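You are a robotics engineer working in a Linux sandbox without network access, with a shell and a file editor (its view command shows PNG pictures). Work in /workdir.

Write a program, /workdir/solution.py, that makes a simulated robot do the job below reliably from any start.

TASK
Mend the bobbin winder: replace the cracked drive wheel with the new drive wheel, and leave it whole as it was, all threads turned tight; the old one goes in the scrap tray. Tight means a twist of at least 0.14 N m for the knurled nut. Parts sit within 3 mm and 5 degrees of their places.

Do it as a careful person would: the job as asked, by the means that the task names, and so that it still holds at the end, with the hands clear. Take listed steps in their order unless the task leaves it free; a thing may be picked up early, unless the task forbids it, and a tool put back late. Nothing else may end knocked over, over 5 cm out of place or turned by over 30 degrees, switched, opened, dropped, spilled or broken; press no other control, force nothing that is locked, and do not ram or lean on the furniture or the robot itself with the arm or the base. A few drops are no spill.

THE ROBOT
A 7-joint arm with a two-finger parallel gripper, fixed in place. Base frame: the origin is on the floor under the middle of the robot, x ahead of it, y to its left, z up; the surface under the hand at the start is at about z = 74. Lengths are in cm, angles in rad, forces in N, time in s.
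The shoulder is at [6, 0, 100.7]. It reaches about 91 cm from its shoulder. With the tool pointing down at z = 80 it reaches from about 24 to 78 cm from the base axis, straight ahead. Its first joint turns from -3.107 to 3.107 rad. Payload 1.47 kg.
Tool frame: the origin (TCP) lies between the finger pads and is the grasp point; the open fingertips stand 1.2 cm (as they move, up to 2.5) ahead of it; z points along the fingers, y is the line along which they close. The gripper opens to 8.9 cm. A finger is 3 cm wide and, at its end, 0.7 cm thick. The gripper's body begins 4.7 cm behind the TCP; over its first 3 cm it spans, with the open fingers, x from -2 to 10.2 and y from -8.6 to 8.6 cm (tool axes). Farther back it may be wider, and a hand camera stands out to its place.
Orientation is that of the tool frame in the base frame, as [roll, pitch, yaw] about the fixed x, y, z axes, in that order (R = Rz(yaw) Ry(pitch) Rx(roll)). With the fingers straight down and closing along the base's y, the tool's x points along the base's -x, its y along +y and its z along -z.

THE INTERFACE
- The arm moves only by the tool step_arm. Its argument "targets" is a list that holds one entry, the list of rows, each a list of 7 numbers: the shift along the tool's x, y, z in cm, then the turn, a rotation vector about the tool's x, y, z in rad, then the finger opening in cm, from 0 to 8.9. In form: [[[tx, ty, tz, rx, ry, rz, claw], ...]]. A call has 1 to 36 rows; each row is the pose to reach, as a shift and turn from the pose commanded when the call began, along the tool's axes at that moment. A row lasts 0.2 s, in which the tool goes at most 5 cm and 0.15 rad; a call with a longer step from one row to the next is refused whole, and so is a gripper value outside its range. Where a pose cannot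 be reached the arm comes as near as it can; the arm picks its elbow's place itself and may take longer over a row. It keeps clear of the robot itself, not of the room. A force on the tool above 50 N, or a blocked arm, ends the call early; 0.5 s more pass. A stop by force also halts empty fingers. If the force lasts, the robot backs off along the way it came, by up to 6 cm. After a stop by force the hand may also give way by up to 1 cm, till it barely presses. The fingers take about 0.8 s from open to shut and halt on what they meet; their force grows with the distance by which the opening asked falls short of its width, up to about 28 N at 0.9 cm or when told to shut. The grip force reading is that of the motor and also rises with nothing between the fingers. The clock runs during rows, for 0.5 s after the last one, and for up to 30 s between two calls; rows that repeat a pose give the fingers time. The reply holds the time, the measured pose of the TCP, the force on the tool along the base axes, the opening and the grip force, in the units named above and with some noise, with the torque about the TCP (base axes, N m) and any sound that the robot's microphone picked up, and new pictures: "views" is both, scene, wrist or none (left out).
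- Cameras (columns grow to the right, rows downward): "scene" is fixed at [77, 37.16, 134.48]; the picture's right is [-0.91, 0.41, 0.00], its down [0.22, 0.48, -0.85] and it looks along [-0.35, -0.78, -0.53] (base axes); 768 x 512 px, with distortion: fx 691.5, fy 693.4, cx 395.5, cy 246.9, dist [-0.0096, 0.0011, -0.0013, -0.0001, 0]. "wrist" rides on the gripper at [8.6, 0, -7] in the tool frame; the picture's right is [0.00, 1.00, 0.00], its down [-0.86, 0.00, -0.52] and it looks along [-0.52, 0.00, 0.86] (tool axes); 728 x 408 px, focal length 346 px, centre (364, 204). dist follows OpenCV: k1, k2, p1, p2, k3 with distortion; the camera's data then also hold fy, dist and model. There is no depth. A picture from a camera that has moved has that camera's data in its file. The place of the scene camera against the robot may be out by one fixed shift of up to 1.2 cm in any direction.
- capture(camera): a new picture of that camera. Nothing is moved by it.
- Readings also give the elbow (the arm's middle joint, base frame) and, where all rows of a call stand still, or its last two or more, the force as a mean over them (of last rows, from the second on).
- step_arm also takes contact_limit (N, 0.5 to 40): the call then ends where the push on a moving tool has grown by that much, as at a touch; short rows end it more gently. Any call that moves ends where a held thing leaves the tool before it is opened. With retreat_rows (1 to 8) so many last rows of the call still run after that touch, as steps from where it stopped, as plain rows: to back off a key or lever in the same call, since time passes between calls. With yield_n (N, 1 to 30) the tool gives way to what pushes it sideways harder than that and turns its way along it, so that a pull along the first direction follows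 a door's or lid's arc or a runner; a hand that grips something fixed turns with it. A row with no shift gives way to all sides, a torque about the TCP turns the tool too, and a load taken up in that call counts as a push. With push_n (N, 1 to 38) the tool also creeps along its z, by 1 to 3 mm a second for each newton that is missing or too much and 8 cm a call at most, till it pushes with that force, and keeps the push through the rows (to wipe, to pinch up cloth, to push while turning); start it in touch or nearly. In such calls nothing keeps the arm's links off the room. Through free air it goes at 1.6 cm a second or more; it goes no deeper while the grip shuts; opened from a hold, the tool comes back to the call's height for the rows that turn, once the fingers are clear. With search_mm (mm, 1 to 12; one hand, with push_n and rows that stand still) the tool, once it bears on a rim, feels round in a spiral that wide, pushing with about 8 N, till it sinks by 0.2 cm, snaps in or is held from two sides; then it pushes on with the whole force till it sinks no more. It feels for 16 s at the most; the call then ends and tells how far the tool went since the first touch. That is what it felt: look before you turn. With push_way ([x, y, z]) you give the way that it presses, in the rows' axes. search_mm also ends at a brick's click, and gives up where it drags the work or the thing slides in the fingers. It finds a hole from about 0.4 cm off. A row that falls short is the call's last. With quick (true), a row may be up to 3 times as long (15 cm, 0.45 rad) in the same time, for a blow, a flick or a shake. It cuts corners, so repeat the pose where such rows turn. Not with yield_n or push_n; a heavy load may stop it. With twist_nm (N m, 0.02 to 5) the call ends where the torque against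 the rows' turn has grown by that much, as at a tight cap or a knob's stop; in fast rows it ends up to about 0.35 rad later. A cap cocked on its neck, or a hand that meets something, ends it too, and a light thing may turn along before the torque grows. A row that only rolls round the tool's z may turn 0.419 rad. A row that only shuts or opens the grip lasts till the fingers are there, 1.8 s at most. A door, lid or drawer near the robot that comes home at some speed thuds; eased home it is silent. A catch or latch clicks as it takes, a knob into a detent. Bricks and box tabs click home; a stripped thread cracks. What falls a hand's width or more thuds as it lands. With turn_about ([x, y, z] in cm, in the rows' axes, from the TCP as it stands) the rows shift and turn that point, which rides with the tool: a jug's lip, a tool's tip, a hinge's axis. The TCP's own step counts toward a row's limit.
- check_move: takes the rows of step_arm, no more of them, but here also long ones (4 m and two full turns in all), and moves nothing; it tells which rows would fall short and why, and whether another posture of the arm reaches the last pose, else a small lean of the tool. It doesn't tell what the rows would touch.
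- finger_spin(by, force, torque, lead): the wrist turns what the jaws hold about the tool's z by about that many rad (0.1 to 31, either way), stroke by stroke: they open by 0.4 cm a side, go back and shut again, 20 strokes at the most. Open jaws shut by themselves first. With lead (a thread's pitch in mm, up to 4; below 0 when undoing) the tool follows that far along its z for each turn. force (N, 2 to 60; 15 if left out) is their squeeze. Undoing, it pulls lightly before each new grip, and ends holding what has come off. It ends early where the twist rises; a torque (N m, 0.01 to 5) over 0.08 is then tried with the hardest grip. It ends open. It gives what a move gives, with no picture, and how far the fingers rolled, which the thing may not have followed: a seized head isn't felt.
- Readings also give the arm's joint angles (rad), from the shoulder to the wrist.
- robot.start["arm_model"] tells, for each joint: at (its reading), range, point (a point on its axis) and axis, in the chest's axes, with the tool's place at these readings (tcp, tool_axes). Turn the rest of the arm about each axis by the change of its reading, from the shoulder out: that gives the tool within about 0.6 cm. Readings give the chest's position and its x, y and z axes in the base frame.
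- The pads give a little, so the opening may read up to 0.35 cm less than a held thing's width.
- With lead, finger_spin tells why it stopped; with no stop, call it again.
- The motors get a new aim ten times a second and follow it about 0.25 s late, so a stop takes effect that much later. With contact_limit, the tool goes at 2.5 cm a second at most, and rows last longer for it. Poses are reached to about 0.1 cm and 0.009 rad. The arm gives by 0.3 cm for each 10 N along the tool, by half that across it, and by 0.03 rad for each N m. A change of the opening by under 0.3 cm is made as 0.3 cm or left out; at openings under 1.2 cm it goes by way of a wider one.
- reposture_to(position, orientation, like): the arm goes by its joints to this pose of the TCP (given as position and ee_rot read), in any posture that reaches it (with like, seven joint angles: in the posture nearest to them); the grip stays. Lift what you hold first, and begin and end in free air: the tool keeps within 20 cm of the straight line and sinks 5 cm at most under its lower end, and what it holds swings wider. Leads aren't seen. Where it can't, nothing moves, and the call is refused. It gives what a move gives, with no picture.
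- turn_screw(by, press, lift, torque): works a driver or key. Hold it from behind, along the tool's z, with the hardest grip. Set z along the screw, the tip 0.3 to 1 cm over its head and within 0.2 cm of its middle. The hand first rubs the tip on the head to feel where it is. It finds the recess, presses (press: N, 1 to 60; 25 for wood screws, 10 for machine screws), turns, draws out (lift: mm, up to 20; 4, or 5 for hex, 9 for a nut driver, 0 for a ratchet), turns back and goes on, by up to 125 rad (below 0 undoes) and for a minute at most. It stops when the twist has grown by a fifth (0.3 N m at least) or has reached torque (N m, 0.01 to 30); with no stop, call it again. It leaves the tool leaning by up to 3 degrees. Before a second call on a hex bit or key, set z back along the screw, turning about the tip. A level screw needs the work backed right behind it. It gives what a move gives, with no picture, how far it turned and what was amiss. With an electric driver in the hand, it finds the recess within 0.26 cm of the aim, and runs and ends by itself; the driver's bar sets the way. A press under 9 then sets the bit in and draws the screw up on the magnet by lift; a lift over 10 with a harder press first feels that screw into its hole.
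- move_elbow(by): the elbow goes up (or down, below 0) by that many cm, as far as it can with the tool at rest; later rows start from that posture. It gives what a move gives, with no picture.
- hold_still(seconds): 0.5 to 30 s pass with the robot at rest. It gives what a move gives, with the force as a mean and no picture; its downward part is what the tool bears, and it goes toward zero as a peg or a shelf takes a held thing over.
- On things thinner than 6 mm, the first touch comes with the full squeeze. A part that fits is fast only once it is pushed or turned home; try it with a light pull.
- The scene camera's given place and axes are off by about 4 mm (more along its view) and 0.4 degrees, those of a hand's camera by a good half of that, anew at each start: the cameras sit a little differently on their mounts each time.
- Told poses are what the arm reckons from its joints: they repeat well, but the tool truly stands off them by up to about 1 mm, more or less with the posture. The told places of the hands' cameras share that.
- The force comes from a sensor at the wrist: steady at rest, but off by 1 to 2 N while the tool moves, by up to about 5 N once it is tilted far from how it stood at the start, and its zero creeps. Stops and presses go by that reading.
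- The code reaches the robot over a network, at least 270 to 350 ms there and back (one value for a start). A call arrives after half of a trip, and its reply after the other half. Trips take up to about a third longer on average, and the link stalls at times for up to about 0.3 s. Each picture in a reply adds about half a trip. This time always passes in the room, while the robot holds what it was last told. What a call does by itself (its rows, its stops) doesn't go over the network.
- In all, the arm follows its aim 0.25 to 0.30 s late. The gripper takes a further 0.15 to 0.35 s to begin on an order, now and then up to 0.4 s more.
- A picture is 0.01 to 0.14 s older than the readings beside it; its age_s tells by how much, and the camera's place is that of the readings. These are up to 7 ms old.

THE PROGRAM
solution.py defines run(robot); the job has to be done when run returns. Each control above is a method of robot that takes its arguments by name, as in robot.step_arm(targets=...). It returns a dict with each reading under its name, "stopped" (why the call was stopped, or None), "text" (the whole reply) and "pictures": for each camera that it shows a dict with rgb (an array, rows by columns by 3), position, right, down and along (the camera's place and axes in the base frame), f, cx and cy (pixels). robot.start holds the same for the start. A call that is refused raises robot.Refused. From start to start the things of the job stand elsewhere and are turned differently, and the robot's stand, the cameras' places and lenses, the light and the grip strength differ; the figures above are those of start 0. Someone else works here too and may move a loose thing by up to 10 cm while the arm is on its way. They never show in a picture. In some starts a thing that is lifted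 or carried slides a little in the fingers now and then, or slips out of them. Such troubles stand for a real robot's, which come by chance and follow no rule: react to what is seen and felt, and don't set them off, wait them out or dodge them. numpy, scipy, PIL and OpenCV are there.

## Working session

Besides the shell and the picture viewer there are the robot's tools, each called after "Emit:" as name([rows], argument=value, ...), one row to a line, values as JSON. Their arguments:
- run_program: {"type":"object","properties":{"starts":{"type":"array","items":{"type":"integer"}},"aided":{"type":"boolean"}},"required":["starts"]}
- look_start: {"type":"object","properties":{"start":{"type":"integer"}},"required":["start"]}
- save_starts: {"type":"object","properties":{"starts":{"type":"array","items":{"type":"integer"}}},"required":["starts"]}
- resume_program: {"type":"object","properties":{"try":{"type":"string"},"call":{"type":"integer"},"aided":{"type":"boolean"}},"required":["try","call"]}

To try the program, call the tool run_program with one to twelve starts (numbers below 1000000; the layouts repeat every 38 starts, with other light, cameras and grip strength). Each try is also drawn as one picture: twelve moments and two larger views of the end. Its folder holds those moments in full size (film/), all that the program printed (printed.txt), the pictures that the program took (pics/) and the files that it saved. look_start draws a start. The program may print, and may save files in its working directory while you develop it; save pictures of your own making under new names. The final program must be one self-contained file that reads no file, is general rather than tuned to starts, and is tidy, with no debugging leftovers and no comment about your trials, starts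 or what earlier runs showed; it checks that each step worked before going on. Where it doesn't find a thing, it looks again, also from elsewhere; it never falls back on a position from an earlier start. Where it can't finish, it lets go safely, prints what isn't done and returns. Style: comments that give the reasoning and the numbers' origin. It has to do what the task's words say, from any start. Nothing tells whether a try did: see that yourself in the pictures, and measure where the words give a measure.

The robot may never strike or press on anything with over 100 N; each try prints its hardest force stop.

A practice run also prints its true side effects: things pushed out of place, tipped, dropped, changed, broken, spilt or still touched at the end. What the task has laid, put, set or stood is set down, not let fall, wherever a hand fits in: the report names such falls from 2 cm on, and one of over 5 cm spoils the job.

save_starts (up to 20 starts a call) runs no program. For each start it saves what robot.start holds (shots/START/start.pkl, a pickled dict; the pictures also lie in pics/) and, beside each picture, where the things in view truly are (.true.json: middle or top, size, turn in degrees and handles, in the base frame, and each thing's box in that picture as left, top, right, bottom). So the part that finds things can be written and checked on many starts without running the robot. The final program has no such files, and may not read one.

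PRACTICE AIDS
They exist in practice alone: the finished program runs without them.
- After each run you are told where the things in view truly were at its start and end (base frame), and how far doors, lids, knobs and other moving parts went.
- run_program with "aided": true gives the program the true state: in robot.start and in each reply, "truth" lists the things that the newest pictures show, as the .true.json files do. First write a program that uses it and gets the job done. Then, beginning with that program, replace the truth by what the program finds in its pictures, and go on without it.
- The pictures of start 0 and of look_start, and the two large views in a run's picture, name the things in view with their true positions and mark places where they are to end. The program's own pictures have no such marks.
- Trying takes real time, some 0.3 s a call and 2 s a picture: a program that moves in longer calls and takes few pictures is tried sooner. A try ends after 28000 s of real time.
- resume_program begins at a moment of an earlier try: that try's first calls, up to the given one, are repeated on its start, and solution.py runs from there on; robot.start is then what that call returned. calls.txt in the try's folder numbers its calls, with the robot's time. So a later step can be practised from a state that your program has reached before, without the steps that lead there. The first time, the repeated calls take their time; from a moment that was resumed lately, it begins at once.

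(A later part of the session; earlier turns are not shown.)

```bash
cd /workdir && wc -l dev/main.py && sed -n 1,420p dev/main.py
```

```text
980 dev/main.py
"""Mend the bobbin winder: swap its cracked drive wheel for the new one.

The nut is spun off and set aside, the cracked wheel is laid in the scrap
tray, the new wheel is slid onto the stud and the nut is spun back on, tight.
Every part is looked for just before it is needed and every step is checked by
sight or touch, so a part that was moved or has slipped is simply fetched anew.

Lengths are in cm and angles in rad. A pose is (x, y, z, heading) in the base
frame. Sizes and colours of the things were measured in wrist pictures.
"""
from collections import namedtuple

import cv2
import numpy as np
from scipy.optimize import least_squares
from scipy.spatial.transform import Rotation

UP = np.array([0.0, 0.0, 1.0])
TRIES = 5                   # attempts at any one step

# ------------------------------------------------------------------ the things

# A shape is a set of level circles ("rims": x, z, radius, side) that show as
# edges, and of upright cylinders ("solids": x, bottom, top, radius) that may
# hide them. Of a cylinder's outline the camera sees the near half of the lower
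# rim and the far half of the upper one; the rims lie a chamfer off the faces.
Shape = namedtuple('Shape', 'rims solids')
NEAR, WHOLE, FAR = 1, 0, -1


def stack(*layers):
    """One shape from (shape, height) pairs."""
    return Shape(tuple((x, z + h, r, side) for s, h in layers for x, z, r, side in s.rims),
                 tuple((x, lo + h, hi + h, r) for s, h in layers for x, lo, hi, r in s.solids))


# Loose parts have their origin in the middle of the underside.
WHEEL_SHAPE = Shape(((0, 1.4, 1.51, WHOLE), (0, 1.18, 2.18, FAR), (0, 0.18, 2.18, NEAR)),
                    ((0, 0, 1.4, 2.2),))
NUT_SHAPE = Shape(((0, 1.82, 1.12, NEAR), (0, 1.69, 1.19, FAR), (0, 0.08, 1.27, NEAR)),
                  ((0, 0, 1.8, 1.27),))

Part = namedtuple('Part', 'name shape width height')
NUT = Part('knurled nut', NUT_SHAPE, 2.5, 1.8)
OLD = Part('cracked drive wheel', WHEEL_SHAPE, 4.4, 1.4)
NEW = Part('new drive wheel', WHEEL_SHAPE, 4.4, 1.4)

# The winder's origin is where its stud leaves the collar that the wheel sits
# on; its x runs through the bobbin spindle, which the wheel drives.
SEAT = 6.2                  # the collar's top over the table
STUD = 2.3                  # the stud's top over the collar
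CASE_SIZE, CASE_MIDDLE, CASE_TOP = (20.0, 11.0), 5.0, 5.0
SPINDLE = Shape(((3.37, 1.1, 1.1, WHOLE),), ((3.37, -1.0, 1.1, 1.1), (3.37, 1.1, STUD, 0.32)))
COLLAR = Shape(((0, 0, 0.9, WHOLE),), ((0, 0, STUD, 0.32),))
BARE = stack((SPINDLE, 0), (COLLAR, 0))
WITH_WHEEL = stack((SPINDLE, 0), (WHEEL_SHAPE, 0))
COMPLETE = stack((WITH_WHEEL, 0), (NUT_SHAPE, OLD.height))
# What stands on the case (x, y, top over the collar, radius).
POSTS = {'stud': (0, 0, STUD, 0.9), 'spindle': (3.37, 0, STUD, 1.1),
         'button': (7.0, -3.0, 0.5, 1.0), 'cone': (11.6, 1.2, 3.8, 1.3)}

TRAY_SIZE, TRAY_RIM, TRAY_FLOOR = (13.0, 10.0), 3.0, 0.4
BLOCK_RADIUS, BLOCK_TOP, PEG_SEAT = 4.2, 1.0, 2.1   # the new wheel's stand

# Heights of the TCP over the table.
TRAVEL = 15.0               # a held part passes 2 cm over the cone, the winder's highest point
OVERVIEW = 36.0             # the fingertips pass 7 cm over the leaflet's ridge


class Unfinished(Exception):
    """The job cannot be carried on."""


class Setback(Exception):
    """An attempt has failed, but the step may be tried again."""


def level(heading):
    return np.array([np.cos(heading), np.sin(heading), 0.0])


def place(points, pose):
    """From a thing's own frame to the base frame."""
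    return np.asarray(points, float) @ Rotation.from_rotvec(pose[3] * UP).as_matrix().T + pose[:3]


def unplace(points, pose):
    return (np.asarray(points, float) - pose[:3]) @ Rotation.from_rotvec(pose[3] * UP).as_matrix()


def circle(x, y, z, radius, count=24):
    angle = np.linspace(0, 2 * np.pi, count, endpoint=False)
    return np.c_[x + radius * np.cos(angle), y + radius * np.sin(angle), np.full(count, float(z))]


def rectangle(x, size, z):
    run, ends = np.linspace(-0.5, 0.5, 41), np.full(41, 0.5)
    xy = np.vstack([np.c_[run, ends], np.c_[run, -ends], np.c_[ends, run], np.c_[-ends, run]])
    return np.c_[xy * size + [x, 0], np.full(len(xy), float(z))]


def apart(a, b):
    """Distance as seen from above."""
    return np.linalg.norm(np.asarray(a)[..., :2] - np.asarray(b)[..., :2], axis=-1)


def wrapped(angle):
    return (angle + np.pi) % (2 * np.pi) - np.pi


# ---------------------------------------------------------------------- seeing

class View:
    """A picture with its camera, and its colours relative to the table's wood."""

    def __init__(self, picture, mount=np.zeros(6), fingers=()):
        left, _, right = np.linalg.svd(np.array([picture[k] for k in ('right', 'down', 'along')]).T)
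        self.told = np.array(picture['position'], float), left @ right
        self.focal, self.centre = picture['f'], np.array([picture['cx'], picture['cy']])
        self.remount(mount)
        rgb = picture['rgb'].astype(np.float32)
        self.size = np.array(rgb.shape[1::-1])
        self.fingers = self.filled(cv2.convexHull(self.project(f).astype(np.int32)) for f in fingers)
        # The square root evens out the grain between dark and bright places.
        self.tone = cv2.GaussianBlur(np.sqrt(rgb + 4), (0, 0), 0.8)
        # Log ratios do not change with brightness, and taking off the wood's
        # own (the prevailing warm colour) cancels the cast of lamp and camera.
        r, g, b = np.moveaxis(np.log(cv2.GaussianBlur(rgb, (0, 0), 1.2) + 3), 2, 0)
        colour = np.dstack([r - g, b - g, g])
        warm = (r - b > 0.25) & (r - g < 0.4) & (g > 3.6)
        self.colour = colour - np.median(colour[warm] if warm.any() else colour[0], axis=0)
        red, blue, light = np.moveaxis(self.colour, 2, 0)
        # Typical (red, blue, light): winder (-0.33, 0.14, 0.3), tray (0.4, 0.17,
        # -0.1), paper (-0.16, 0.14, 0.9); the fingers are darker than -1.
        self.wood = (abs(red) < 0.1) & (abs(blue) < 0.1) & (light > -1)
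        self.teal = (red < -0.26) & (light > -0.9)
        self.crimson = (red > 0.2) & (blue > 0.05) & (light > -1)
        self.paper = (red > -0.26) & (red < -0.08) & (blue > 0.05) & (light > 0.45)

    def remount(self, mount):
        """Correct the told camera by a shift and a turn along its own axes."""
        eye, axes = self.told
        self.eye = eye + axes @ mount[:3]
        self.axes = axes @ Rotation.from_rotvec(mount[3:]).as_matrix()

    def project(self, points):
        seen = (points - self.eye) @ self.axes
        return seen[..., :2] / np.maximum(seen[..., 2:], 1e-3) * self.focal + self.centre

    def on_plane(self, pixels, z):
        rays = np.insert((pixels - self.centre) / self.focal, 2, 1.0, axis=-1) @ self.axes.T
        return self.eye + rays * (z - self.eye[2]) / np.minimum(rays[..., 2:], -1e-3)

    def shows(self, pixels, margin=3):
        inside = ((pixels >= margin) & (pixels < self.size - 1 - margin)).all(axis=-1)
        return inside & (self.sample(self.fingers, pixels) == 0)

    @staticmethod
    def sample(image, pixels):
        grid = pixels.reshape(-1, pixels.shape[-2], 2).astype(np.float32)
        values = cv2.remap(image.astype(np.float32, copy=False), grid, None, cv2.INTER_LINEAR,
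                           borderMode=cv2.BORDER_REPLICATE)
        return values.reshape(pixels.shape[:-1] + image.shape[2:])

    def contrast(self, pixels, normals):
        """Change of colour across the given pixels, along the given directions."""
        step = self.sample(self.tone, pixels + normals) - self.sample(self.tone, pixels - normals)
        return np.linalg.norm(step, axis=-1)

    def colour_at(self, points):
        return np.median(self.sample(self.colour, self.project(points)), axis=0)

    def patches(self, mask, z, least):
        """Convex outlines of the mask's patches of over `least` cm2 on the plane z."""
        clean = cv2.morphologyEx(mask.astype(np.uint8), cv2.MORPH_OPEN, np.ones((3, 3), np.uint8))
        for contour in cv2.findContours(clean, cv2.RETR_EXTERNAL, cv2.CHAIN_APPROX_SIMPLE)[0]:
            pixels = cv2.convexHull(contour)[:, 0]
            if cv2.contourArea(contour) > 200:
                points = self.on_plane(pixels, z)
                area = cv2.contourArea(points[:, :2].astype(np.float32))
                if area > least:
                    yield pixels, points, area

    def filled(self, outlines):
        mask = np.zeros(self.size[::-1], np.uint8)
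        for pixels in outlines:
            cv2.fillConvexPoly(mask, pixels, 1)
        return mask

    def leaflet(self, table):
        """Mask of the leaflet, with the drawings on it that look like the real things."""
        return self.filled(pixels for pixels, _, _ in self.patches(self.paper, table, 60))


def box_around(points):
    """Pose (x along the long side) and size of the tightest rectangle."""
    (x, y), size, degrees = cv2.minAreaRect(points[:, :2].astype(np.float32))
    heading = np.radians(degrees) + (np.pi / 2 if size[1] > size[0] else 0)
    return np.array([x, y, points[0, 2], heading]), np.array([max(size), min(size)])


def case_in(view, table):
    """The winder's case: the teal patch with wood around it (drawings have paper)."""
    best, best_score = None, 0
    for pixels, points, area in view.patches(view.teal, table + CASE_TOP, 40):
        inside = view.filled([pixels])
        around = cv2.dilate(inside, np.ones((21, 21), np.uint8)) > inside
        on_wood = view.wood[around].mean() if around.any() else 0
        score = on_wood * min(area, np.prod(CASE_SIZE))
        if on_wood > 0.25 and area < 3 * np.prod(CASE_SIZE) and score > best_score:
            best, best_score = box_around(points)[0], score
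    return best


def tray_in(view, table):
    """The tray's pose and whether all of it is in view, or (None, False)."""
    found = [patch for patch in view.patches(view.crimson, table + TRAY_RIM, 30)
             if patch[2] < 2 * np.prod(TRAY_SIZE)]
    if not found:
        return None, False
    pose, size = box_around(max(found, key=lambda patch: patch[2])[1])
    return pose - np.r_[TRAY_RIM * UP, 0], bool(np.all(abs(size - TRAY_SIZE) < 1.2))


def visible_rims(view, shape, pose):
    """Points of the shape's rims that the camera sees, their pixels and edge normals."""
    eye = unplace(view.eye, pose)
    points, tangents = [], []
    for x, z, radius, side in shape.rims:
        rim = circle(x, 0, z, radius, int(24 + 24 * radius))
        outward = (rim - [x, 0, z]) / radius
        keep = side * np.sum(outward * (eye - rim), axis=1) >= 0
        for solid_x, bottom, top, solid_radius in shape.solids:
            if top > z + 0.3 and not (solid_x == x and bottom < z):
                climb = (np.linspace(max(bottom, z), top, 6) - z) / (eye[2] - z)
                sight_lines = rim[:, None] + climb[:, None] * (eye - rim)[:, None]
                keep &= apart(sight_lines, [solid_x, 0]).min(axis=1) > solid_radius + 0.1
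        points.append(rim[keep])
        tangents.append(np.cross(UP, outward[keep]))
    points, tangents = np.vstack(points), np.vstack(tangents)
    pixels = view.project(place(points, pose))
    along = view.project(place(points + 0.01 * tangents, pose)) - pixels
    normals = np.c_[-along[:, 1], along[:, 0]]
    return points, pixels, normals / (np.linalg.norm(normals, axis=1, keepdims=True) + 1e-9)


class Edges:
    """The strongest edges within `reach` pixels of where a shape's rims should be."""

    def __init__(self, view, shape, pose, reach):
        points, pixels, normals = visible_rims(view, shape, pose)
        steps = np.arange(-reach, reach + 0.01, 0.25)
        profile = view.contrast(pixels[:, None] + steps[:, None] * normals[:, None], normals[:, None])
        peak, strength = profile.argmax(axis=1), profile.max(axis=1)
        crest = np.clip(profile - 0.7 * strength[:, None], 1e-9, None)
        offset = crest @ steps / crest.sum(axis=1)
        # The grain alone makes a contrast of up to about 0.5.
        shown = view.shows(pixels)
        good = shown & (strength > 0.5) & (peak > 0) & (peak < len(steps) - 1)
        # What the fingers hide is not held against a fit, up to a quarter of the rims.
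        self.view, self.count = view, max(shown.sum(), 0.75 * len(points))
        self.points, self.normals = points[good], normals[good]
        self.pixels = (pixels + offset[:, None] * normals)[good]
        self.weights = np.minimum(strength[good] / 2, 1)

    def misses(self, pose):
        return np.sum((self.view.project(place(self.points, pose)) - self.pixels) * self.normals, axis=1)

    def agreement(self, pose):
        """The share of the rims that has an edge within a pixel."""
        return np.sum(abs(self.misses(pose)) < 1) / self.count


def robust_fit(residuals, start):
    """Least squares in which whatever is more than half a pixel off counts less."""
    return least_squares(residuals, start, loss='soft_l1', f_scale=0.5, max_nfev=30).x


def fit_pose(edge_sets, start, height, leeway):
    """The pose that suits the edges best; z is drawn to `height`, known to `leeway`."""
    def residuals(pose):
        priors = (pose - [*start[:2], height, start[3]]) / [10, 10, leeway, 0.1]
        return np.concatenate([e.misses(pose) * e.weights for e in edge_sets] + [priors / 2])
    return robust_fit(residuals, start)


def fit_mount(edge_sets, start, leeway):
    """Pose of a shape and error of the camera's mount, from views at several turns of the hand.

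    The mount's error turns with the hand while the shape stays, which tells
    the two apart. It is known to be about 0.25 cm and 0.3 degrees.
    """
    prior, spread = np.r_[start, np.zeros(6)], [10, 10, leeway, 0.1] + [0.25] * 3 + [0.005] * 3

    def residuals(guess):
        for edges in edge_sets:
            edges.view.remount(guess[4:])
        misses = [e.misses(guess[:4]) * e.weights for e in edge_sets]
        return np.concatenate(misses + [(guess - prior) / spread / 2])
    result = robust_fit(residuals, prior)
    residuals(result)
    return result[:4], result[4:]


Sighting = namedtuple('Sighting', 'pose quality edges')
SURE = 0.6                  # true fits agree on 0.7 to 1 of their rims, chance ones on under 0.5


def measure(view, shape, guess, reach, leeway=0.3, ways=np.eye(3)[:2]):
    """Fit a shape that lies within `reach` of the guess along two ways (level, unless given)."""
    points, _, normals = visible_rims(view, shape, guess)
    pixel = np.linalg.norm(view.eye - guess[:3]) / view.focal
    step = max(pixel, 0.05)
    run = np.arange(-reach, reach + step, step)
    shifts = np.array([[a, b] for a in run for b in run]) @ ways
    pixels = view.project(place(points, guess) + shifts[:, None])
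    # The root keeps a few strong edges from outvoting a complete outline.
    fits = (np.sqrt(view.contrast(pixels, normals)) * view.shows(pixels)).mean(axis=1)
    pose = guess + np.r_[shifts[fits.argmax()], 0]
    height = pose[2]
    for slack in (0.14, 0.1, 0.07):         # cm; well under the gap between two rims
        edges = Edges(view, shape, pose, max(1.5, round(slack / pixel)))
        pose = fit_pose([edges], pose, height, leeway)
    return Sighting(pose, edges.agreement(pose), edges)


def has_colours_of(part, view, pose):
    """The nut is dark and grey; wheels have a pale hub in an orange (new) or brown tyre."""
    x, y, top = pose[:3] + part.height * UP
    red, blue, light = view.colour_at(circle(x, y, top, 0.85))
    if part is NUT:
        return -0.27 < red < -0.1 and blue > 0.12 and light < 0.1
    tyre_red, tyre_blue, tyre_light = view.colour_at(circle(x, y, top, 1.85))
    return blue + light > tyre_blue + tyre_light + 0.25 and (tyre_red > 0.12) == (part is NEW)


def candidates(view, part, z, table):
    """Places on the plane z with a spot like the part's top, the likeliest first."""
    cell = 0.2
    run = np.arange(-40, 40, cell)
    height = 0.3 if part is NUT else part.height    # the nut is darkest low on its wall
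    middle = view.on_plane(view.centre, z + height)
    grid = middle + np.dstack([*np.meshgrid(run, run), np.zeros((len(run), len(run)))])
    pixels = view.project(grid)
    _, blue, plan = np.moveaxis(view.sample(view.colour, pixels), 2, 0)
    radius = np.hypot(*np.mgrid[-15:16, -15:16]) * cell
    if part is NUT:
        bright, dark = (radius > 2) & (radius < 3), radius < 1.1
    else:                                   # in blue light both tyres are dark, the hubs bright
        plan, bright, dark = plan + blue, radius < 1.3, (radius > 1.6) & (radius < 2.1)
    score = cv2.filter2D(plan, -1, bright / bright.sum() - dark / dark.sum())
    score[~view.shows(pixels, 8) | (view.sample(view.leaflet(table), pixels) > 0)] = 0
    peaks = (score == cv2.dilate(score, np.ones((15, 15), np.uint8))) & (score > 0.15)
    return (grid[peaks] - height * UP)[np.argsort(-score[peaks])]


def part_in(view, part, winder):
    """The best sighting of a part that lies flat on the table or on one of the things."""
    table = winder[2] - SEAT

    def can_lie(point, support):
        local = unplace(point[:3], winder)
        if apart(local, POSTS['cone']) < 2.2:           # its black foot looks like the nut
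            return False
        if support >= SEAT:
            return apart(local, POSTS['stud']) < 1.0
        over_case = np.all(abs(local[:2] - [CASE_MIDDLE, 0]) < np.divide(CASE_SIZE, 2))
        return over_case == (support == CASE_TOP) and apart(local, POSTS['stud']) > 1.8

    found = []
    others = (BLOCK_TOP, SEAT + OLD.height, SEAT + STUD) if part is NUT else (PEG_SEAT, SEAT, SEAT + 1.2)
    for support in (0, CASE_TOP, *others):
        points = [p for p in candidates(view, part, table + support, table) if can_lie(p, support)]
        for point in points[:8]:
            seen = measure(view, part.shape, np.r_[point, 0], 0.9, leeway=0.05)
            if seen.quality > SURE and has_colours_of(part, view, seen.pose) and can_lie(seen.pose, support):
                found.append(seen)
    return max(found, key=lambda seen: seen.quality, default=None)


# ---------------------------------------------------------------------- moving

SHOULDER = np.array([6.0, 0.0])
WRIST_RANGE = 2.6           # of the last joint; nearer its stops the elbow swings out
PAD_HALF_WIDTH = 1.5


def tip_reach(opening):
    """How far the fingertips stand ahead of the TCP: they swing on 5.5 cm links."""
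    return np.sqrt(5.5 ** 2 - (opening / 2 - 0.9) ** 2) - 3.0


def grip_height(part):
    """The TCP over a part's underside such that the shut fingertips stay 0.3 above that."""
    return tip_reach(part.width) + 0.3


def azimuth(point):
    return np.arctan2(*(point[:2] - SHOULDER)[::-1])


def wrist_angle(point, yaw):
    """About what the last joint reads with the fingers down over a point."""
    return wrapped(azimuth(point) - yaw)


def fingers_down(yaw):
    """Axes of the tool with its x, the camera's side, at the given heading."""
    return np.column_stack([level(yaw), -level(yaw + np.pi / 2), -UP])


def clearance(obstacles, tcp, yaw, opening):
    """Least gap between the hand, lowered to `tcp`, and the obstacles' top points."""
    x, y, z = unplace(obstacles, np.r_[tcp, yaw]).T
    half = opening / 2
    # Boxes (x from, x to, |y| from, |y| to, underside): fingertips, fingers, links, body.
    boxes = [(-PAD_HALF_WIDTH, PAD_HALF_WIDTH, half - 0.8, half + 0.7, -2.6),
             (-PAD_HALF_WIDTH, PAD_HALF_WIDTH, 0, half + 1.5, -0.5),
             (-2, 2, 0, half + 3.5, 1.5), (-2, 10.2, 0, 8.6, 4.2)]
    gaps = [np.maximum.reduce([x0 - x, x - x1, y0 - abs(y), abs(y) - y1])[z > underside]
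```

```bash
cd /workdir && sed -n 420,1000p dev/main.py
```

```text
    gaps = [np.maximum.reduce([x0 - x, x - x1, y0 - abs(y), abs(y) - y1])[z > underside]
            for x0, x1, y0, y1, underside in boxes]
    return np.concatenate(gaps).min(initial=99)


class Arm:
    """Moves in base-frame terms. Rows count from the commanded pose, so that is tracked."""

    def __init__(self, robot):
        self.robot, self.opening, self.held = robot, 8.9, None
        self.read(robot.start)
        self.rebase()

    def read(self, reply):
        self.reply, self.joints = reply, reply['joint angles']
        self.at = np.array(reply['position'], float)
        self.axes = Rotation.from_euler('xyz', reply['ee_rot']).as_matrix()
        self.width = reply['grip_width']
        if self.held and self.width < self.held.width - 0.6:
            name, self.held = self.held.name, None
            self.rebase()
            raise Setback(f'the {name} slipped out of the fingers')
        return reply['stopped'] or ''

    def rebase(self):
        self.aim, self.aim_axes = self.at.copy(), self.axes.copy()

    @property
    def yaw(self):
        return np.arctan2(self.aim_axes[1, 0], self.aim_axes[0, 0])

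    def fingers(self):
        """Corners of the two fingers, which widen toward their knuckles."""
        half, tip = self.width / 2, tip_reach(self.width)
        outline = [(0, 0), (0.7, 0), (1.5, 3.3), (3.2, 5.5), (0, 6.5)]
        corners = np.array([[x, half + out, tip - back] for out, back in outline
                            for x in (-PAD_HALF_WIDTH, PAD_HALF_WIDTH)])
        return [self.at + (corners * [1, side, 1]) @ self.axes.T for side in (1, -1)]

    def rows(self, shift, turn, count, **limits):
        rows = [[*map(float, np.r_[shift, turn] * (k + 1) / count), float(self.opening)]
                for k in range(count)]
        return self.read(self.robot.step_arm(targets=[rows], **limits))

    def roll(self, angle, step=0.35, **limits):
        stopped = self.rows(np.zeros(3), angle * UP, int(np.ceil(abs(angle) / step)), **limits)
        self.aim_axes = self.aim_axes @ Rotation.from_rotvec(angle * UP).as_matrix()
        if stopped:
            self.rebase()
        return stopped

    def turn(self, yaw):
        """Roll to a heading, the way round that keeps the last joint within its stops."""
        short = wrapped(self.yaw - yaw)
        ends_at = self.joints[6] + short
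        angle = short + 2 * np.pi * np.round((wrist_angle(self.at, yaw) - ends_at) / (2 * np.pi))
        if abs(angle) > 0.3 and self.roll(angle):
            raise Setback('the hand met something as it turned')

    def move(self, target, yaw=None, step=3.0, touch=None):
        """Go straight to a point. With `touch` (N), stop on contact and say whether that came."""
        yaw = self.yaw if yaw is None else yaw
        way, axes = target - self.aim, fingers_down(yaw)
        turn = Rotation.from_matrix(self.aim_axes.T @ axes).as_rotvec()
        count = int(np.clip(np.ceil(max(np.linalg.norm(way) / step, np.linalg.norm(turn) / 0.12)), 1, 36))
        limits = {'contact_limit': touch} if touch else {}
        stopped = self.rows(self.aim_axes.T @ way, turn, count, **limits)
        if touch and 'as much as was asked' in stopped:
            # The commanded pose stays on the line of the rows.
            share = np.clip((self.at - self.aim) @ way / max(way @ way, 1e-9), 0, 1)
            self.aim = self.aim + share * way
            self.aim_axes = self.aim_axes @ Rotation.from_rotvec(share * turn).as_matrix()
            return True
        if stopped or np.linalg.norm(self.at - target) > 1.0:
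            self.rebase()
            raise Setback(stopped or 'the place is out of reach')
        self.aim, self.aim_axes = np.array(target, float), axes
        return False

    def to_height(self, z, **how):
        return self.move(np.r_[self.aim[:2], z], **how)

    def settle(self, target, yaw):
        """Go to a point and take out what the arm misses it by (it has 0.1 cm of play)."""
        for _ in range(3):
            self.move(target, yaw)
            lean = Rotation.from_matrix(self.axes.T @ self.aim_axes).magnitude()
            if np.linalg.norm(self.at - target) < 0.08 and lean < 0.008:
                return
            self.rebase()
        self.move(target, yaw)

    def jaws(self, opening):
        self.opening = opening
        if opening > 0:
            self.held = None
        self.rows(np.zeros(3), np.zeros(3), 2)

    def call(self, control, **arguments):
        """Run one of the robot's own routines, after which it holds the pose it is in."""
        stopped = self.read(control(**arguments))
        self.rebase()
        return stopped

    def feel_in(self, force, radius_mm):
        """Press lightly and circle until the held part sinks onto what it should go over."""
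        self.call(self.robot.step_arm, targets=[[[0.0] * 7] * 4], push_n=force, search_mm=radius_mm)

    def spin(self, angle, torque):
        """Turn the nut stroke by stroke, following its 1 mm thread. Gives the stop and the angle."""
        self.held = None
        stopped = self.call(self.robot.finger_spin, by=angle, force=15, torque=torque,
                            lead=float(np.sign(angle)))
        self.opening = self.width
        return stopped, abs(self.reply.get('fingers rolled', 0))


# --------------------------------------------------------------------- the job

class Job:
    def __init__(self, robot):
        self.robot, self.arm = robot, Arm(robot)
        self.table = 74.0                   # as told; corrected by touching the winder
        self.mount = np.zeros(6)
        self.winder = self.tray = self.block = None
        self.state = COMPLETE               # what is on the stud
        self.leaflet = np.empty((0, 3))
        self.last_seen = {}
        self.nut_top = None

    def retry(self, step):
        """Run a step until it gets through without a setback."""
        for _ in range(TRIES):
            try:
                return step()
            except Setback as setback:
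                print(f'Trying again: {setback}.')
                reason = str(setback)
                self.free_hand()
        raise Unfinished(reason)

    # ---- getting about

    def look(self):
        picture = self.robot.capture(camera='wrist')['pictures']['wrist']
        return View(picture, self.mount, self.arm.fingers())

    @property
    def work_yaw(self):
        """The fingers close across the winder, clear of the spindle."""
        heading = self.winder[3]
        return heading if abs(wrist_angle(self.winder, heading)) < WRIST_RANGE else heading + np.pi

    def travel(self, point, yaw, height=TRAVEL):
        """Go to a height over a point, passing above everything but the leaflet."""
        arm = self.arm
        goal = np.r_[point[:2], self.table + height]
        cruise = max(arm.aim[2], goal[2], self.table + TRAVEL)
        if arm.aim[2] < cruise - 0.2:
            arm.to_height(cruise)
        # The camera swings out as the hand turns: do that at the end farther from the
        # leaflet. But travelling with the last joint at its stop would twist the whole arm.
        here, there = (apart(self.leaflet, p).min(initial=99) for p in (arm.aim, goal))
        if here >= there or abs(arm.joints[6]) > WRIST_RANGE + 0.2:
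            arm.turn(yaw)
        if abs(arm.joints[2]) > 0.6:        # the upper arm has rolled and let the elbow down
            arm.call(self.robot.move_elbow, by=10.0)
        arm.move(np.r_[goal[:2], cruise])
        arm.turn(yaw)
        if cruise > goal[2] or abs(wrapped(arm.yaw - yaw)) > 1e-3:
            arm.move(goal, yaw)

    def overview(self, point):
        """Look at the surroundings of a point from high up, from the robot's side."""
        yaw = azimuth(point) - 2.5
        # The camera looks back at a slant, so the hand stands 14 cm off the point.
        goal = np.r_[point[:2], self.table + OVERVIEW] + 14 * level(yaw)
        self.arm.to_height(max(self.arm.aim[2], goal[2]))
        if not self.arm.held and self.arm.opening < 8.9:
            self.arm.jaws(8.9)
        # Going by the joints also brings the elbow up, wherever it was.
        like = [azimuth(goal), 0, 0, 1.6, 0, 1.4, wrist_angle(goal, yaw)]
        try:
            self.arm.call(self.robot.reposture_to, position=goal.tolist(),
                          orientation=[np.pi, 0.0, float(wrapped(yaw))], like=[float(q) for q in like])
        except self.robot.Refused:
            pass                            # then the view from here has to do
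        return self.look()

    def wider_views(self, point):
        """Overviews of a point, then from around it, since things hide behind one another."""
        for shift in (0 * UP, *(16 * level(azimuth(point) + k * np.pi / 2) for k in range(4))):
            yield self.overview(point[:3] + shift)

    def obstacles(self, but=None):
        """Top points of all that the hand has to keep off."""
        found = [self.leaflet, place(rectangle(CASE_MIDDLE, CASE_SIZE, CASE_TOP - SEAT), self.winder)]
        found += [place(circle(*post), self.winder) for post in POSTS.values()]
        if self.tray is not None:
            found.append(place(rectangle(0, TRAY_SIZE, TRAY_RIM), self.tray))
        if self.block is not None:
            found.append(circle(*self.block[:2], self.table + BLOCK_TOP, BLOCK_RADIUS))
        found += [circle(*at[:2], at[2] + part.height, part.width / 2)
                  for part, at in self.last_seen.items() if part != but]
        return np.vstack(found)

    def roomiest(self, tcp, opening, yaws, but=None):
        """Of the given headings, one with room for the hand, as near the usual one as may be."""
        obstacles = self.obstacles(but)
        yaws = [yaw for yaw in yaws if abs(wrist_angle(tcp, yaw)) < WRIST_RANGE]
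        usual = wrist_angle(tcp, self.work_yaw)
        return max(yaws, key=lambda yaw: min(clearance(obstacles, tcp, yaw, opening), 1.5)
                   - 0.15 * abs(wrist_angle(tcp, yaw) - usual))

    # ---- finding things

    def find_winder(self):
        """Find the winder from high up: where the fixed camera shows it, else all around."""
        hints = [case_in(View(self.robot.capture(camera='scene')['pictures']['scene']), self.table)]
        if self.winder is not None:
            hints.append(self.winder)
        ahead = azimuth(self.arm.at)
        hints += [np.r_[SHOULDER, 0] + 52 * level(ahead + turn) for turn in (0, 0.6, 1.2, -0.6, -1.2)]
        for case in hints:
            for _ in range(2):              # the second look is centred on what the first showed
                if case is not None:
                    view = self.overview(case)
                    case = case_in(view, self.table)
                if case is not None and self.take_stock(view, case):
                    return view
        raise Unfinished('the winder is not to be seen')

    def take_stock(self, view, case):
        """Find which end of the case the stud is on, and note what stands around."""
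        ends = [np.r_[case[:2] - CASE_MIDDLE * level(heading)[:2], self.table + SEAT, heading]
                for heading in (case[3], case[3] + np.pi)]
        seen = max((measure(view, self.state, end, 2.0, leeway=0.05) for end in ends), key=lambda s: s.quality)
        if seen.quality < SURE:
            return False
        self.winder = np.r_[seen.pose[:2], self.table + SEAT, seen.pose[3]]
        # The table that the leaflet covers or hides counts as taken, to any height.
        rows, columns = np.nonzero(view.leaflet(self.table)[::5, ::5])
        self.leaflet = view.on_plane(5.0 * np.c_[columns, rows], self.table) + 50 * UP
        tray, _ = tray_in(view, self.table)
        self.tray = self.tray if tray is None else tray
        return True

    def sight_winder(self):
        """Measure the stud from just above; the winder is not fixed and may have moved."""
        for _ in range(3):
            self.travel(self.winder, self.work_yaw)
            view = self.look()
            seen = measure(view, self.state, self.winder, 1.2)
            if seen.quality > SURE:
                shift = apart(seen.pose, self.winder)
                self.winder = fit_pose([seen.edges], seen.pose, self.table + SEAT, 0.02)
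                if shift < 0.6:
                    return view
            else:
                self.find_winder()
        raise Setback('the stud is not to be made out')

    def calibrate(self):
        """Learn how the wrist camera really sits, and the exact height of the winder."""
        self.sight_winder()
        edge_sets, way = [], np.sign(wrist_angle(self.winder, self.work_yaw))
        for quarter in (0, 1, 2):
            self.travel(self.winder, self.work_yaw + way * quarter * np.pi / 2, TRAVEL - 1)
            seen = measure(self.look(), COMPLETE, self.winder, 1.2)
            if seen.quality < SURE - 0.1:
                raise Setback('the nut is not to be made out')
            edge_sets.append(seen.edges)
        self.winder, self.mount = fit_mount(edge_sets, self.winder, 0.3)
        self.nut_top = self.feel_nut_top()
        self.winder[2] = self.nut_top - NUT.height - OLD.height
        self.winder, self.mount = fit_mount(edge_sets, self.winder, 0.01)
        self.table = self.winder[2] - SEAT

    def feel_nut_top(self):
        """Touch the nut from above with nearly shut fingers."""
        arm, opening = self.arm, 1.2
        expected = self.winder[2] + OLD.height + NUT.height + tip_reach(opening)
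        self.travel(self.winder, self.work_yaw, TRAVEL - 1)
        arm.jaws(opening)
        if not arm.to_height(expected - 1.0, step=0.1, touch=3):
            raise Setback('the nut is not there to touch')
        top = arm.at[2] - tip_reach(opening)
        arm.to_height(arm.aim[2] + 1.5)
        return top

    def spot(self, part, view):
        seen = part_in(view, part, self.winder)
        return None if seen is None else seen.pose

    def find(self, part):
        """Look for a part where it was last, then farther afield."""
        last = self.last_seen.get(part)
        if last is not None:
            self.travel(last, self.work_yaw, TRAVEL + 1)
            self.arm.jaws(8.9)
            pose = self.spot(part, self.look())
            if pose is not None:
                self.last_seen[part] = pose
                return pose
        for view in self.wider_views(self.winder if last is None else last):
            pose = self.spot(part, view)
            if pose is not None:
                self.last_seen[part] = pose
                return pose
        raise Unfinished(f'the {part.name} is not to be seen')

    def on_stud(self, pose):
        return apart(pose, self.winder) < 0.5

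    def in_tray(self, pose):
        return self.tray is not None and np.all(abs(unplace(pose[:3], self.tray)[:2]) < np.divide(TRAY_SIZE, 2))

    def hover_over_tray(self):
        """Stand over the tray's middle, lined up with its sides."""
        for _ in range(4):
            if self.tray is not None:
                tcp = self.tray[:3] + (TRAY_FLOOR + grip_height(OLD)) * UP
                sides = self.tray[3] + np.arange(4) * np.pi / 2
                self.travel(self.tray, self.roomiest(tcp, OLD.width + 0.8, sides, but=OLD), TRAVEL + 3)
                self.tray, whole = tray_in(self.look(), self.table)
                if whole and apart(self.tray, self.arm.aim) < 2.5:
                    return
            if self.tray is None:
                trays = (tray_in(view, self.table)[0] for view in self.wider_views(self.winder))
                self.tray = next((tray for tray in trays if tray is not None), None)
        raise Unfinished('the scrap tray is not to be seen')

    def choose_parking(self, view):
        """A patch of bare table near the stud, as far as may be from everything else."""
        obstacles = self.obstacles()
        spots = [point for radius in (12, 15, 18, 22)
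                 for point in circle(*self.winder[:2], self.table, radius, 36)]

        def bare(point):
            pixels = view.project(np.vstack([circle(*point, radius) for radius in (1.5, 3, 5)]))
            return view.shows(pixels).all() and view.sample(view.wood, pixels).mean() > 0.95

        # The arm reaches 24 to 78 cm from its base; keep well inside that.
        spots = [point for point in spots if 42 < apart(point, [0, 0]) < 68 and bare(point)]
        if not spots:
            raise Unfinished('there is no free place to put the nut')
        self.parking = max(spots, key=lambda point: min(apart(obstacles, point).min(), 8)
                           + 0.2 * min(apart(self.leaflet, point).min(initial=99), 25)
                           - 0.25 * apart(point, self.winder))

    # ---- handling parts

    def pick(self, part):
        """Measure a part from two heights, take it by its sides and lift it."""
        arm, pose = self.arm, self.last_seen[part]
        opening = part.width + 1.8
        height = grip_height(part)
        if self.on_stud(pose):
            yaw = self.work_yaw
        else:
            yaws = self.work_yaw + np.arange(24) * np.pi / 12
            yaw = self.roomiest(pose[:3] + height * UP, opening, yaws, but=part)
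        self.travel(pose, yaw)
        arm.jaws(opening)
        first = measure(self.look(), part.shape, pose, 2.0, leeway=1.0)
        if first.quality < SURE:
            raise Setback(f'the {part.name} is not where it was')
        if arm.move(first.pose[:3] + (height + 3.2) * UP, yaw, touch=5):
            raise Setback(f'something is in the way of the {part.name}')
        second = measure(self.look(), part.shape, first.pose, 0.5)
        if second.quality < SURE:
            raise Setback(f'the {part.name} is not where it was')
        pose = fit_pose([first.edges, second.edges], second.pose, second.pose[2], 1.0)
        self.last_seen[part] = pose
        arm.settle(pose[:3] + (height + 2.2) * UP, yaw)
        if arm.to_height(pose[2] + height, step=0.4, touch=5):
            raise Setback(f'the fingers met something at the {part.name}')
        self.take_hold(part)

    def take_hold(self, part):
        arm = self.arm
        arm.jaws(0)
        if abs(arm.width - part.width) > 0.4:
            raise Setback(f'the fingers missed the {part.name}')
        arm.held = part
        del self.last_seen[part]
        # Slowly at first: the part may have to slide off a stud or peg.
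        arm.to_height(arm.aim[2] + 2.8, step=0.4)

    def in_hand(self, view=None):
        """Where the held part is now, by sight: it may have slid in the fingers."""
        part, view = self.arm.held, view or self.look()
        guess = np.r_[self.arm.at - grip_height(part) * UP, 0]
        seen = measure(view, part.shape, guess, 1.2, ways=np.array([level(self.arm.yaw), UP]))
        if seen.quality < SURE:
            raise Setback(f'the {part.name} sits askew in the fingers')
        return seen.pose[:3]

    def set_down(self, support):
        """Lower the held part until it bears on something at about that height; let go."""
        arm, part = self.arm, self.arm.held
        rest = support + grip_height(part)
        touched = arm.to_height(rest + 1.5, touch=4) or arm.to_height(rest - 0.8, step=0.15, touch=3)
        if not touched or arm.at[2] > rest + 1.6:
            raise Setback(f'the {part.name} found no place to stand')
        self.last_seen[part] = np.r_[arm.at[:2], support, 0]
        arm.jaws(part.width + 0.9)
        arm.to_height(self.table + TRAVEL)

    def park(self):
        """Put the held part on the free patch of table."""
        part = self.arm.held
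        if any(apart(at, self.parking) < 7 for at in self.last_seen.values()):
            self.choose_parking(self.overview(self.winder))
        yaws = self.work_yaw + np.arange(24) * np.pi / 12
        tcp = self.parking + grip_height(part) * UP
        self.travel(self.parking, self.roomiest(tcp, part.width + 1.8, yaws))
        self.set_down(self.table)

    def free_hand(self):
        """After a setback: put down whatever is held, and rise clear."""
        arm = self.arm
        for attempt in range(3):
            try:
                if arm.held:
                    if attempt:
                        self.choose_parking(self.overview(self.winder))
                    self.park()
                arm.jaws(max(arm.width + 0.9, 3.4) if arm.opening == 0 else arm.opening)
                arm.to_height(max(arm.aim[2], self.table + TRAVEL))
                return
            except (Setback, Unfinished) as trouble:
                print(f'While clearing the hand: {trouble}.')

    def straddle_nut(self, underside):
        """Stand with open fingers on either side of the nut, exactly on the stud's axis."""
        arm, tcp = self.arm, np.r_[self.winder[:2], underside + grip_height(NUT)]
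        arm.jaws(NUT.width + 1.3)
        arm.turn(self.work_yaw)
        if arm.aim[2] > tcp[2] + 1:
            arm.settle(tcp + 2.2 * UP, self.work_yaw)
            if arm.move(tcp, step=0.4, touch=5):
                raise Setback('the fingers met something at the nut')
        arm.settle(tcp, self.work_yaw)

    # ---- the steps

    def survey(self):
        view = self.find_winder()
        self.block = self.spot(NEW, view)
        if self.block is not None:
            self.last_seen[NEW] = self.block
        self.choose_parking(view)
        self.calibrate()

    def unscrew_nut(self):
        """Spin the nut off its stud (about six turns) and end up holding it."""
        self.sight_winder()
        underside, torque = self.winder[2] + OLD.height, 0.6
        for _ in range(8):
            self.straddle_nut(underside)
            stopped, angle = self.arm.spin(-31.0, torque)
            underside = min(underside + 0.1 * angle / (2 * np.pi), self.winder[2] + STUD)
            if 'come off' in stopped:
                self.state = WITH_WHEEL
                self.last_seen[NUT] = np.r_[self.winder[:2], underside, 0]
                return self.take_hold(NUT)
            if stopped:
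                torque = 1.2
        raise Setback('the nut does not come off')

    def remove_nut(self):
        """Take the nut off and leave it on the table, out of the way."""
        if self.state is COMPLETE:
            self.unscrew_nut()
            self.park()
        pose = self.find(NUT)
        if pose[2] > self.table + 1.5 or self.in_tray(pose):
            self.pick(NUT)
            self.park()

    def scrap_old_wheel(self):
        if self.state is WITH_WHEEL:
            self.sight_winder()
            self.last_seen[OLD] = self.winder.copy()
        elif self.in_tray(self.find(OLD)):
            return
        self.pick(OLD)
        self.state = BARE
        self.hover_over_tray()
        self.arm.move(np.r_[self.tray[:2], self.arm.aim[2]])
        self.set_down(self.table + TRAY_FLOOR)
        self.hover_over_tray()
        if not self.in_tray(self.find(OLD)):
            raise Setback('the cracked wheel is not in the tray')

    def line_up(self, height):
        """Bring the held part over the stud, its underside at that height over the collar."""
        arm = self.arm
        at = self.in_hand(self.sight_winder())
        for _ in range(3):
            arm.move(arm.aim + self.winder[:3] + height * UP - at)
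            at = self.in_hand()
            if apart(at, self.winder) < 0.05:
                break
        return at

    def fit_new_wheel(self):
        arm = self.arm
        self.find(NEW)
        self.pick(NEW)
        at = self.line_up(STUD + 0.8)
        arm.to_height(arm.aim[2] + self.winder[2] - at[2] - 0.5, step=0.12, touch=6)
        for _ in range(3):
            if self.in_hand()[2] < self.winder[2] + 0.25:
                break
            arm.feel_in(10, 4)
        else:
            raise Setback('the new wheel does not go down on the stud')
        arm.jaws(NEW.width + 1.4)
        self.state = WITH_WHEEL
        view = self.sight_winder()
        seen = measure(view, WHEEL_SHAPE, self.winder, 0.3)
        if not has_colours_of(NEW, view, seen.pose) or abs(seen.pose[2] - self.winder[2]) > 0.25:
            self.last_seen[NEW] = seen.pose
            raise Setback('the new wheel is not seated')

    def fit_nut(self):
        arm = self.arm
        self.find(NUT)
        self.pick(NUT)
        at = self.line_up(STUD + 0.8)
        if not arm.to_height(arm.aim[2] + self.winder[2] + OLD.height - at[2], step=0.1, touch=4):
            raise Setback('the nut did not meet the stud')
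        underside = self.in_hand()[2]
        self.state = COMPLETE
        for _ in range(6):
            self.straddle_nut(underside)
            stopped, angle = arm.spin(31.0, 0.25)
            underside = max(underside - 0.1 * angle / (2 * np.pi), self.winder[2] + OLD.height)
            if stopped:
                break
        arm.to_height(self.table + TRAVEL - 1)
        if abs(self.feel_nut_top() - self.nut_top) > 0.15:
            raise Setback('the nut is not down on the wheel')


def run(robot):
    job = Job(robot)
    steps = [('finding the winder', job.survey), ('taking the nut off', job.remove_nut),
             ('scrapping the cracked wheel', job.scrap_old_wheel),
             ('fitting the new wheel', job.fit_new_wheel), ('tightening the nut', job.fit_nut)]
    for index, (_, step) in enumerate(steps):
        try:
            job.retry(step)
        except Unfinished as reason:
            job.free_hand()
            print(f'Stopped, as {reason}. Not done: ' + ', '.join(name for name, _ in steps[index:]) + '.')
            return
    job.free_hand()
    print('The new wheel is on, the nut is tight and the cracked wheel is in the scrap tray.')
```

```bash
cd /workdir && cat dev/wrap.py dev/mk.sh dev/mont.py && ls runs | tail -30
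```

```text
# ---- dev wrapper (never part of the final file)
import functools as _ft, pickle as _pk, traceback as _tb
np.set_printoptions(precision=2, suppress=True, linewidth=200)
_S = dict(t=0, truth={}, calls=0, pics=0, depth=0)
def _log(*a): open('log.txt', 'a').write(f"{_S['calls']:3d} {_S['t']:6.1f} " + '  ' * _S['depth'] + ' '.join(map(str, a)).replace('\n', ' ') + '\n')
def _f(x):
    if isinstance(x, Part): return x.name.split()[0]
    if isinstance(x, Sighting): return f'{x.pose} q{x.quality:.2f}'
    if isinstance(x, View): return 'view'
    if isinstance(x, Shape): return {BARE: 'BARE', WITH_WHEEL: 'WITH_WHEEL', COMPLETE: 'COMPLETE', NUT_SHAPE: 'nut', WHEEL_SHAPE: 'wheel'}.get(x, 'shape')
    if isinstance(x, (float, np.floating)): return f'{x:.2f}'
    if isinstance(x, tuple): return '(' + ', '.join(map(_f, x)) + ')'
    if callable(x): return x.__name__
    return str(x)[:90]
class _R:
    def __init__(s, r): s._r = r; s.start = r.start; s.Refused = r.Refused
    def __getattr__(s, n):
        f = getattr(s._r, n)
        def g(**k):
            rep = f(**k); _S['calls'] += 1; _S['t'] = rep.get('time', _S['t'])
            for x in rep.get('truth') or []:
                if 'centre' in x:
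                    o = _S['truth'].get(x['name']); _S['truth'][x['name']] = x
                    if o and x['name'] in ('scrap tray', 'peg block', 'bobbin winder', 'leaflet') and np.linalg.norm(np.subtract(o['centre'], x['centre'])) > .25: _log('MOVED', x['name'], o['centre'], x['centre'])
            if 'elbow' in rep: open('joints.txt', 'a').write(f"{_S['calls']} {n} {rep['position']} yaw {np.degrees(rep['ee_rot'][2]) % 360:.0f} J {np.array(rep['joint angles'])} elbow {rep['elbow']}\n")
            if n == 'capture':
                _S['pics'] += 1; j = _S.get('job')
                if j: _pk.dump(dict(cam=k['camera'], at=j.arm.at, axes=j.arm.axes, w=j.arm.width, mount=j.mount, winder=j.winder, truth=dict(_S['truth'])), open(f"meta_{_S['calls']:03d}.pkl", 'wb'))
            elif n != 'step_arm' or rep['stopped'] or 'reach' in rep['text'] or 'sound' in rep['text'] or 'heard' in rep['text']:
                ex = [l for l in rep['text'].split('\n') if l and not l.startswith(('time', 'position', 'ee_rot', 'contact_force', 'ft_torque', 'grip_width', 'finger_force', 'joint', 'elbow', 'chest', 'mean', 'stopped', 'strokes'))]
                _log('>', n, rep['position'], 'w', rep['grip_width'], 'F', rep['contact_force'], 'Tz', rep['ft_torque'][2], (rep['stopped'] or '')[:110].replace('the force on the tool changed', 'touch'), *ex)
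            return rep
        return g
def _trace(owner, name, skip=1, enter=False):
    f = getattr(owner, name) if owner else globals()[name]
    @_ft.wraps(f)
    def g(*a, **k):
        if enter: _log(name, *map(_f, a[skip:])); _S['depth'] += 1
        try: r = f(*a, **k)
        finally:
            if enter: _S['depth'] -= 1
        if r is not None and not isinstance(r, View) and not (name == 'measure' and _S.get('quiet')): _log(name, *([] if enter else map(_f, a[skip:skip + 1])), '=', _f(r), *_truth(name, a))
        return r
    if owner: setattr(owner, name, g)
    else: globals()[name] = g
def _truth(name, a):
    p = a[1] if name in ('spot', 'find') else _S['job'].arm.held if name == 'in_hand' else None
    x = p and _S['truth'].get(p.name)
    return ('  true', np.array(x['centre']) - p.height / 2 * UP, 'tilt', x['tilt']) if x else ()
_pi = part_in
def part_in(*a):
    _S['quiet'] = True
    try: r = _pi(*a)
    finally: _S['quiet'] = False
    _log('part_in', _f(a[1]), _f(r)); return r
for _n in ('measure',): _trace(None, _n)
for _n in ('case_in', 'tray_in', 'fit_mount'): _trace(None, _n, 9)
for _n in ('in_hand', 'feel_nut_top', 'roomiest'): _trace(Job, _n, 9)
for _n in ('retry', 'find', 'pick', 'park', 'set_down', 'line_up', 'overview', 'free_hand', 'hover_over_tray', 'sight_winder'): _trace(Job, _n, 1, True)
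_init = Job.__init__
def _i(s, r): _init(s, r); _S['job'] = s
Job.__init__ = _i
_print = print
def print(*a): _log('PRINT', *a); _print(f"[{_S['calls']}]", *a)
_run = run
def run(robot):
    try: _run(_R(robot))
    except Exception: _log(_tb.format_exc()); raise
#!/bin/bash
cd /workdir; cat dev/main.py dev/wrap.py $1 > solution.py; python -m pyflakes dev/main.py 2>/dev/null; python -c "import solution"
import sys,pickle,numpy as np
from PIL import Image,ImageDraw
def load(f):
    if f.endswith('.pkl'): return Image.fromarray(pickle.load(open(f,'rb'))['pic']['rgb'])
    return Image.open(f).convert('RGB')
out=sys.argv[1]; cols=int(sys.argv[2]); sc=float(sys.argv[3]); 
crop=None; fs=sys.argv[4:]
if ',' in fs[0]: crop=tuple(map(int,fs[0].split(','))); fs=fs[1:]
ims=[]
for f in fs:
    im=load(f)
    if crop: im=im.crop(crop)
    im=im.resize((int(im.width*sc),int(im.height*sc)),Image.LANCZOS)
    ImageDraw.Draw(im).text((4,4),f[-28:],fill=(255,255,0)); ims.append(im)
w=max(i.width for i in ims);h=max(i.height for i in ims)
S=Image.new('RGB',(w*cols,h*((len(ims)+cols-1)//cols)))
for k,im in enumerate(ims): S.paste(im,(w*(k%cols),h*(k//cols)))
S.save(out)
009_start24
009_start30
009_start5
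009_start7
009_start8
010_start40
010_start42
010_start47
010_start50
010_start54
010_start55
010_start56
010_start58
010_start72
010_start74
011_start40
012_start40
013_start40
014_start101
014_start102
014_start103
014_start104
014_start105
014_start106
014_start107
014_start108
014_start109
014_start47
014_start7
014_start74
```

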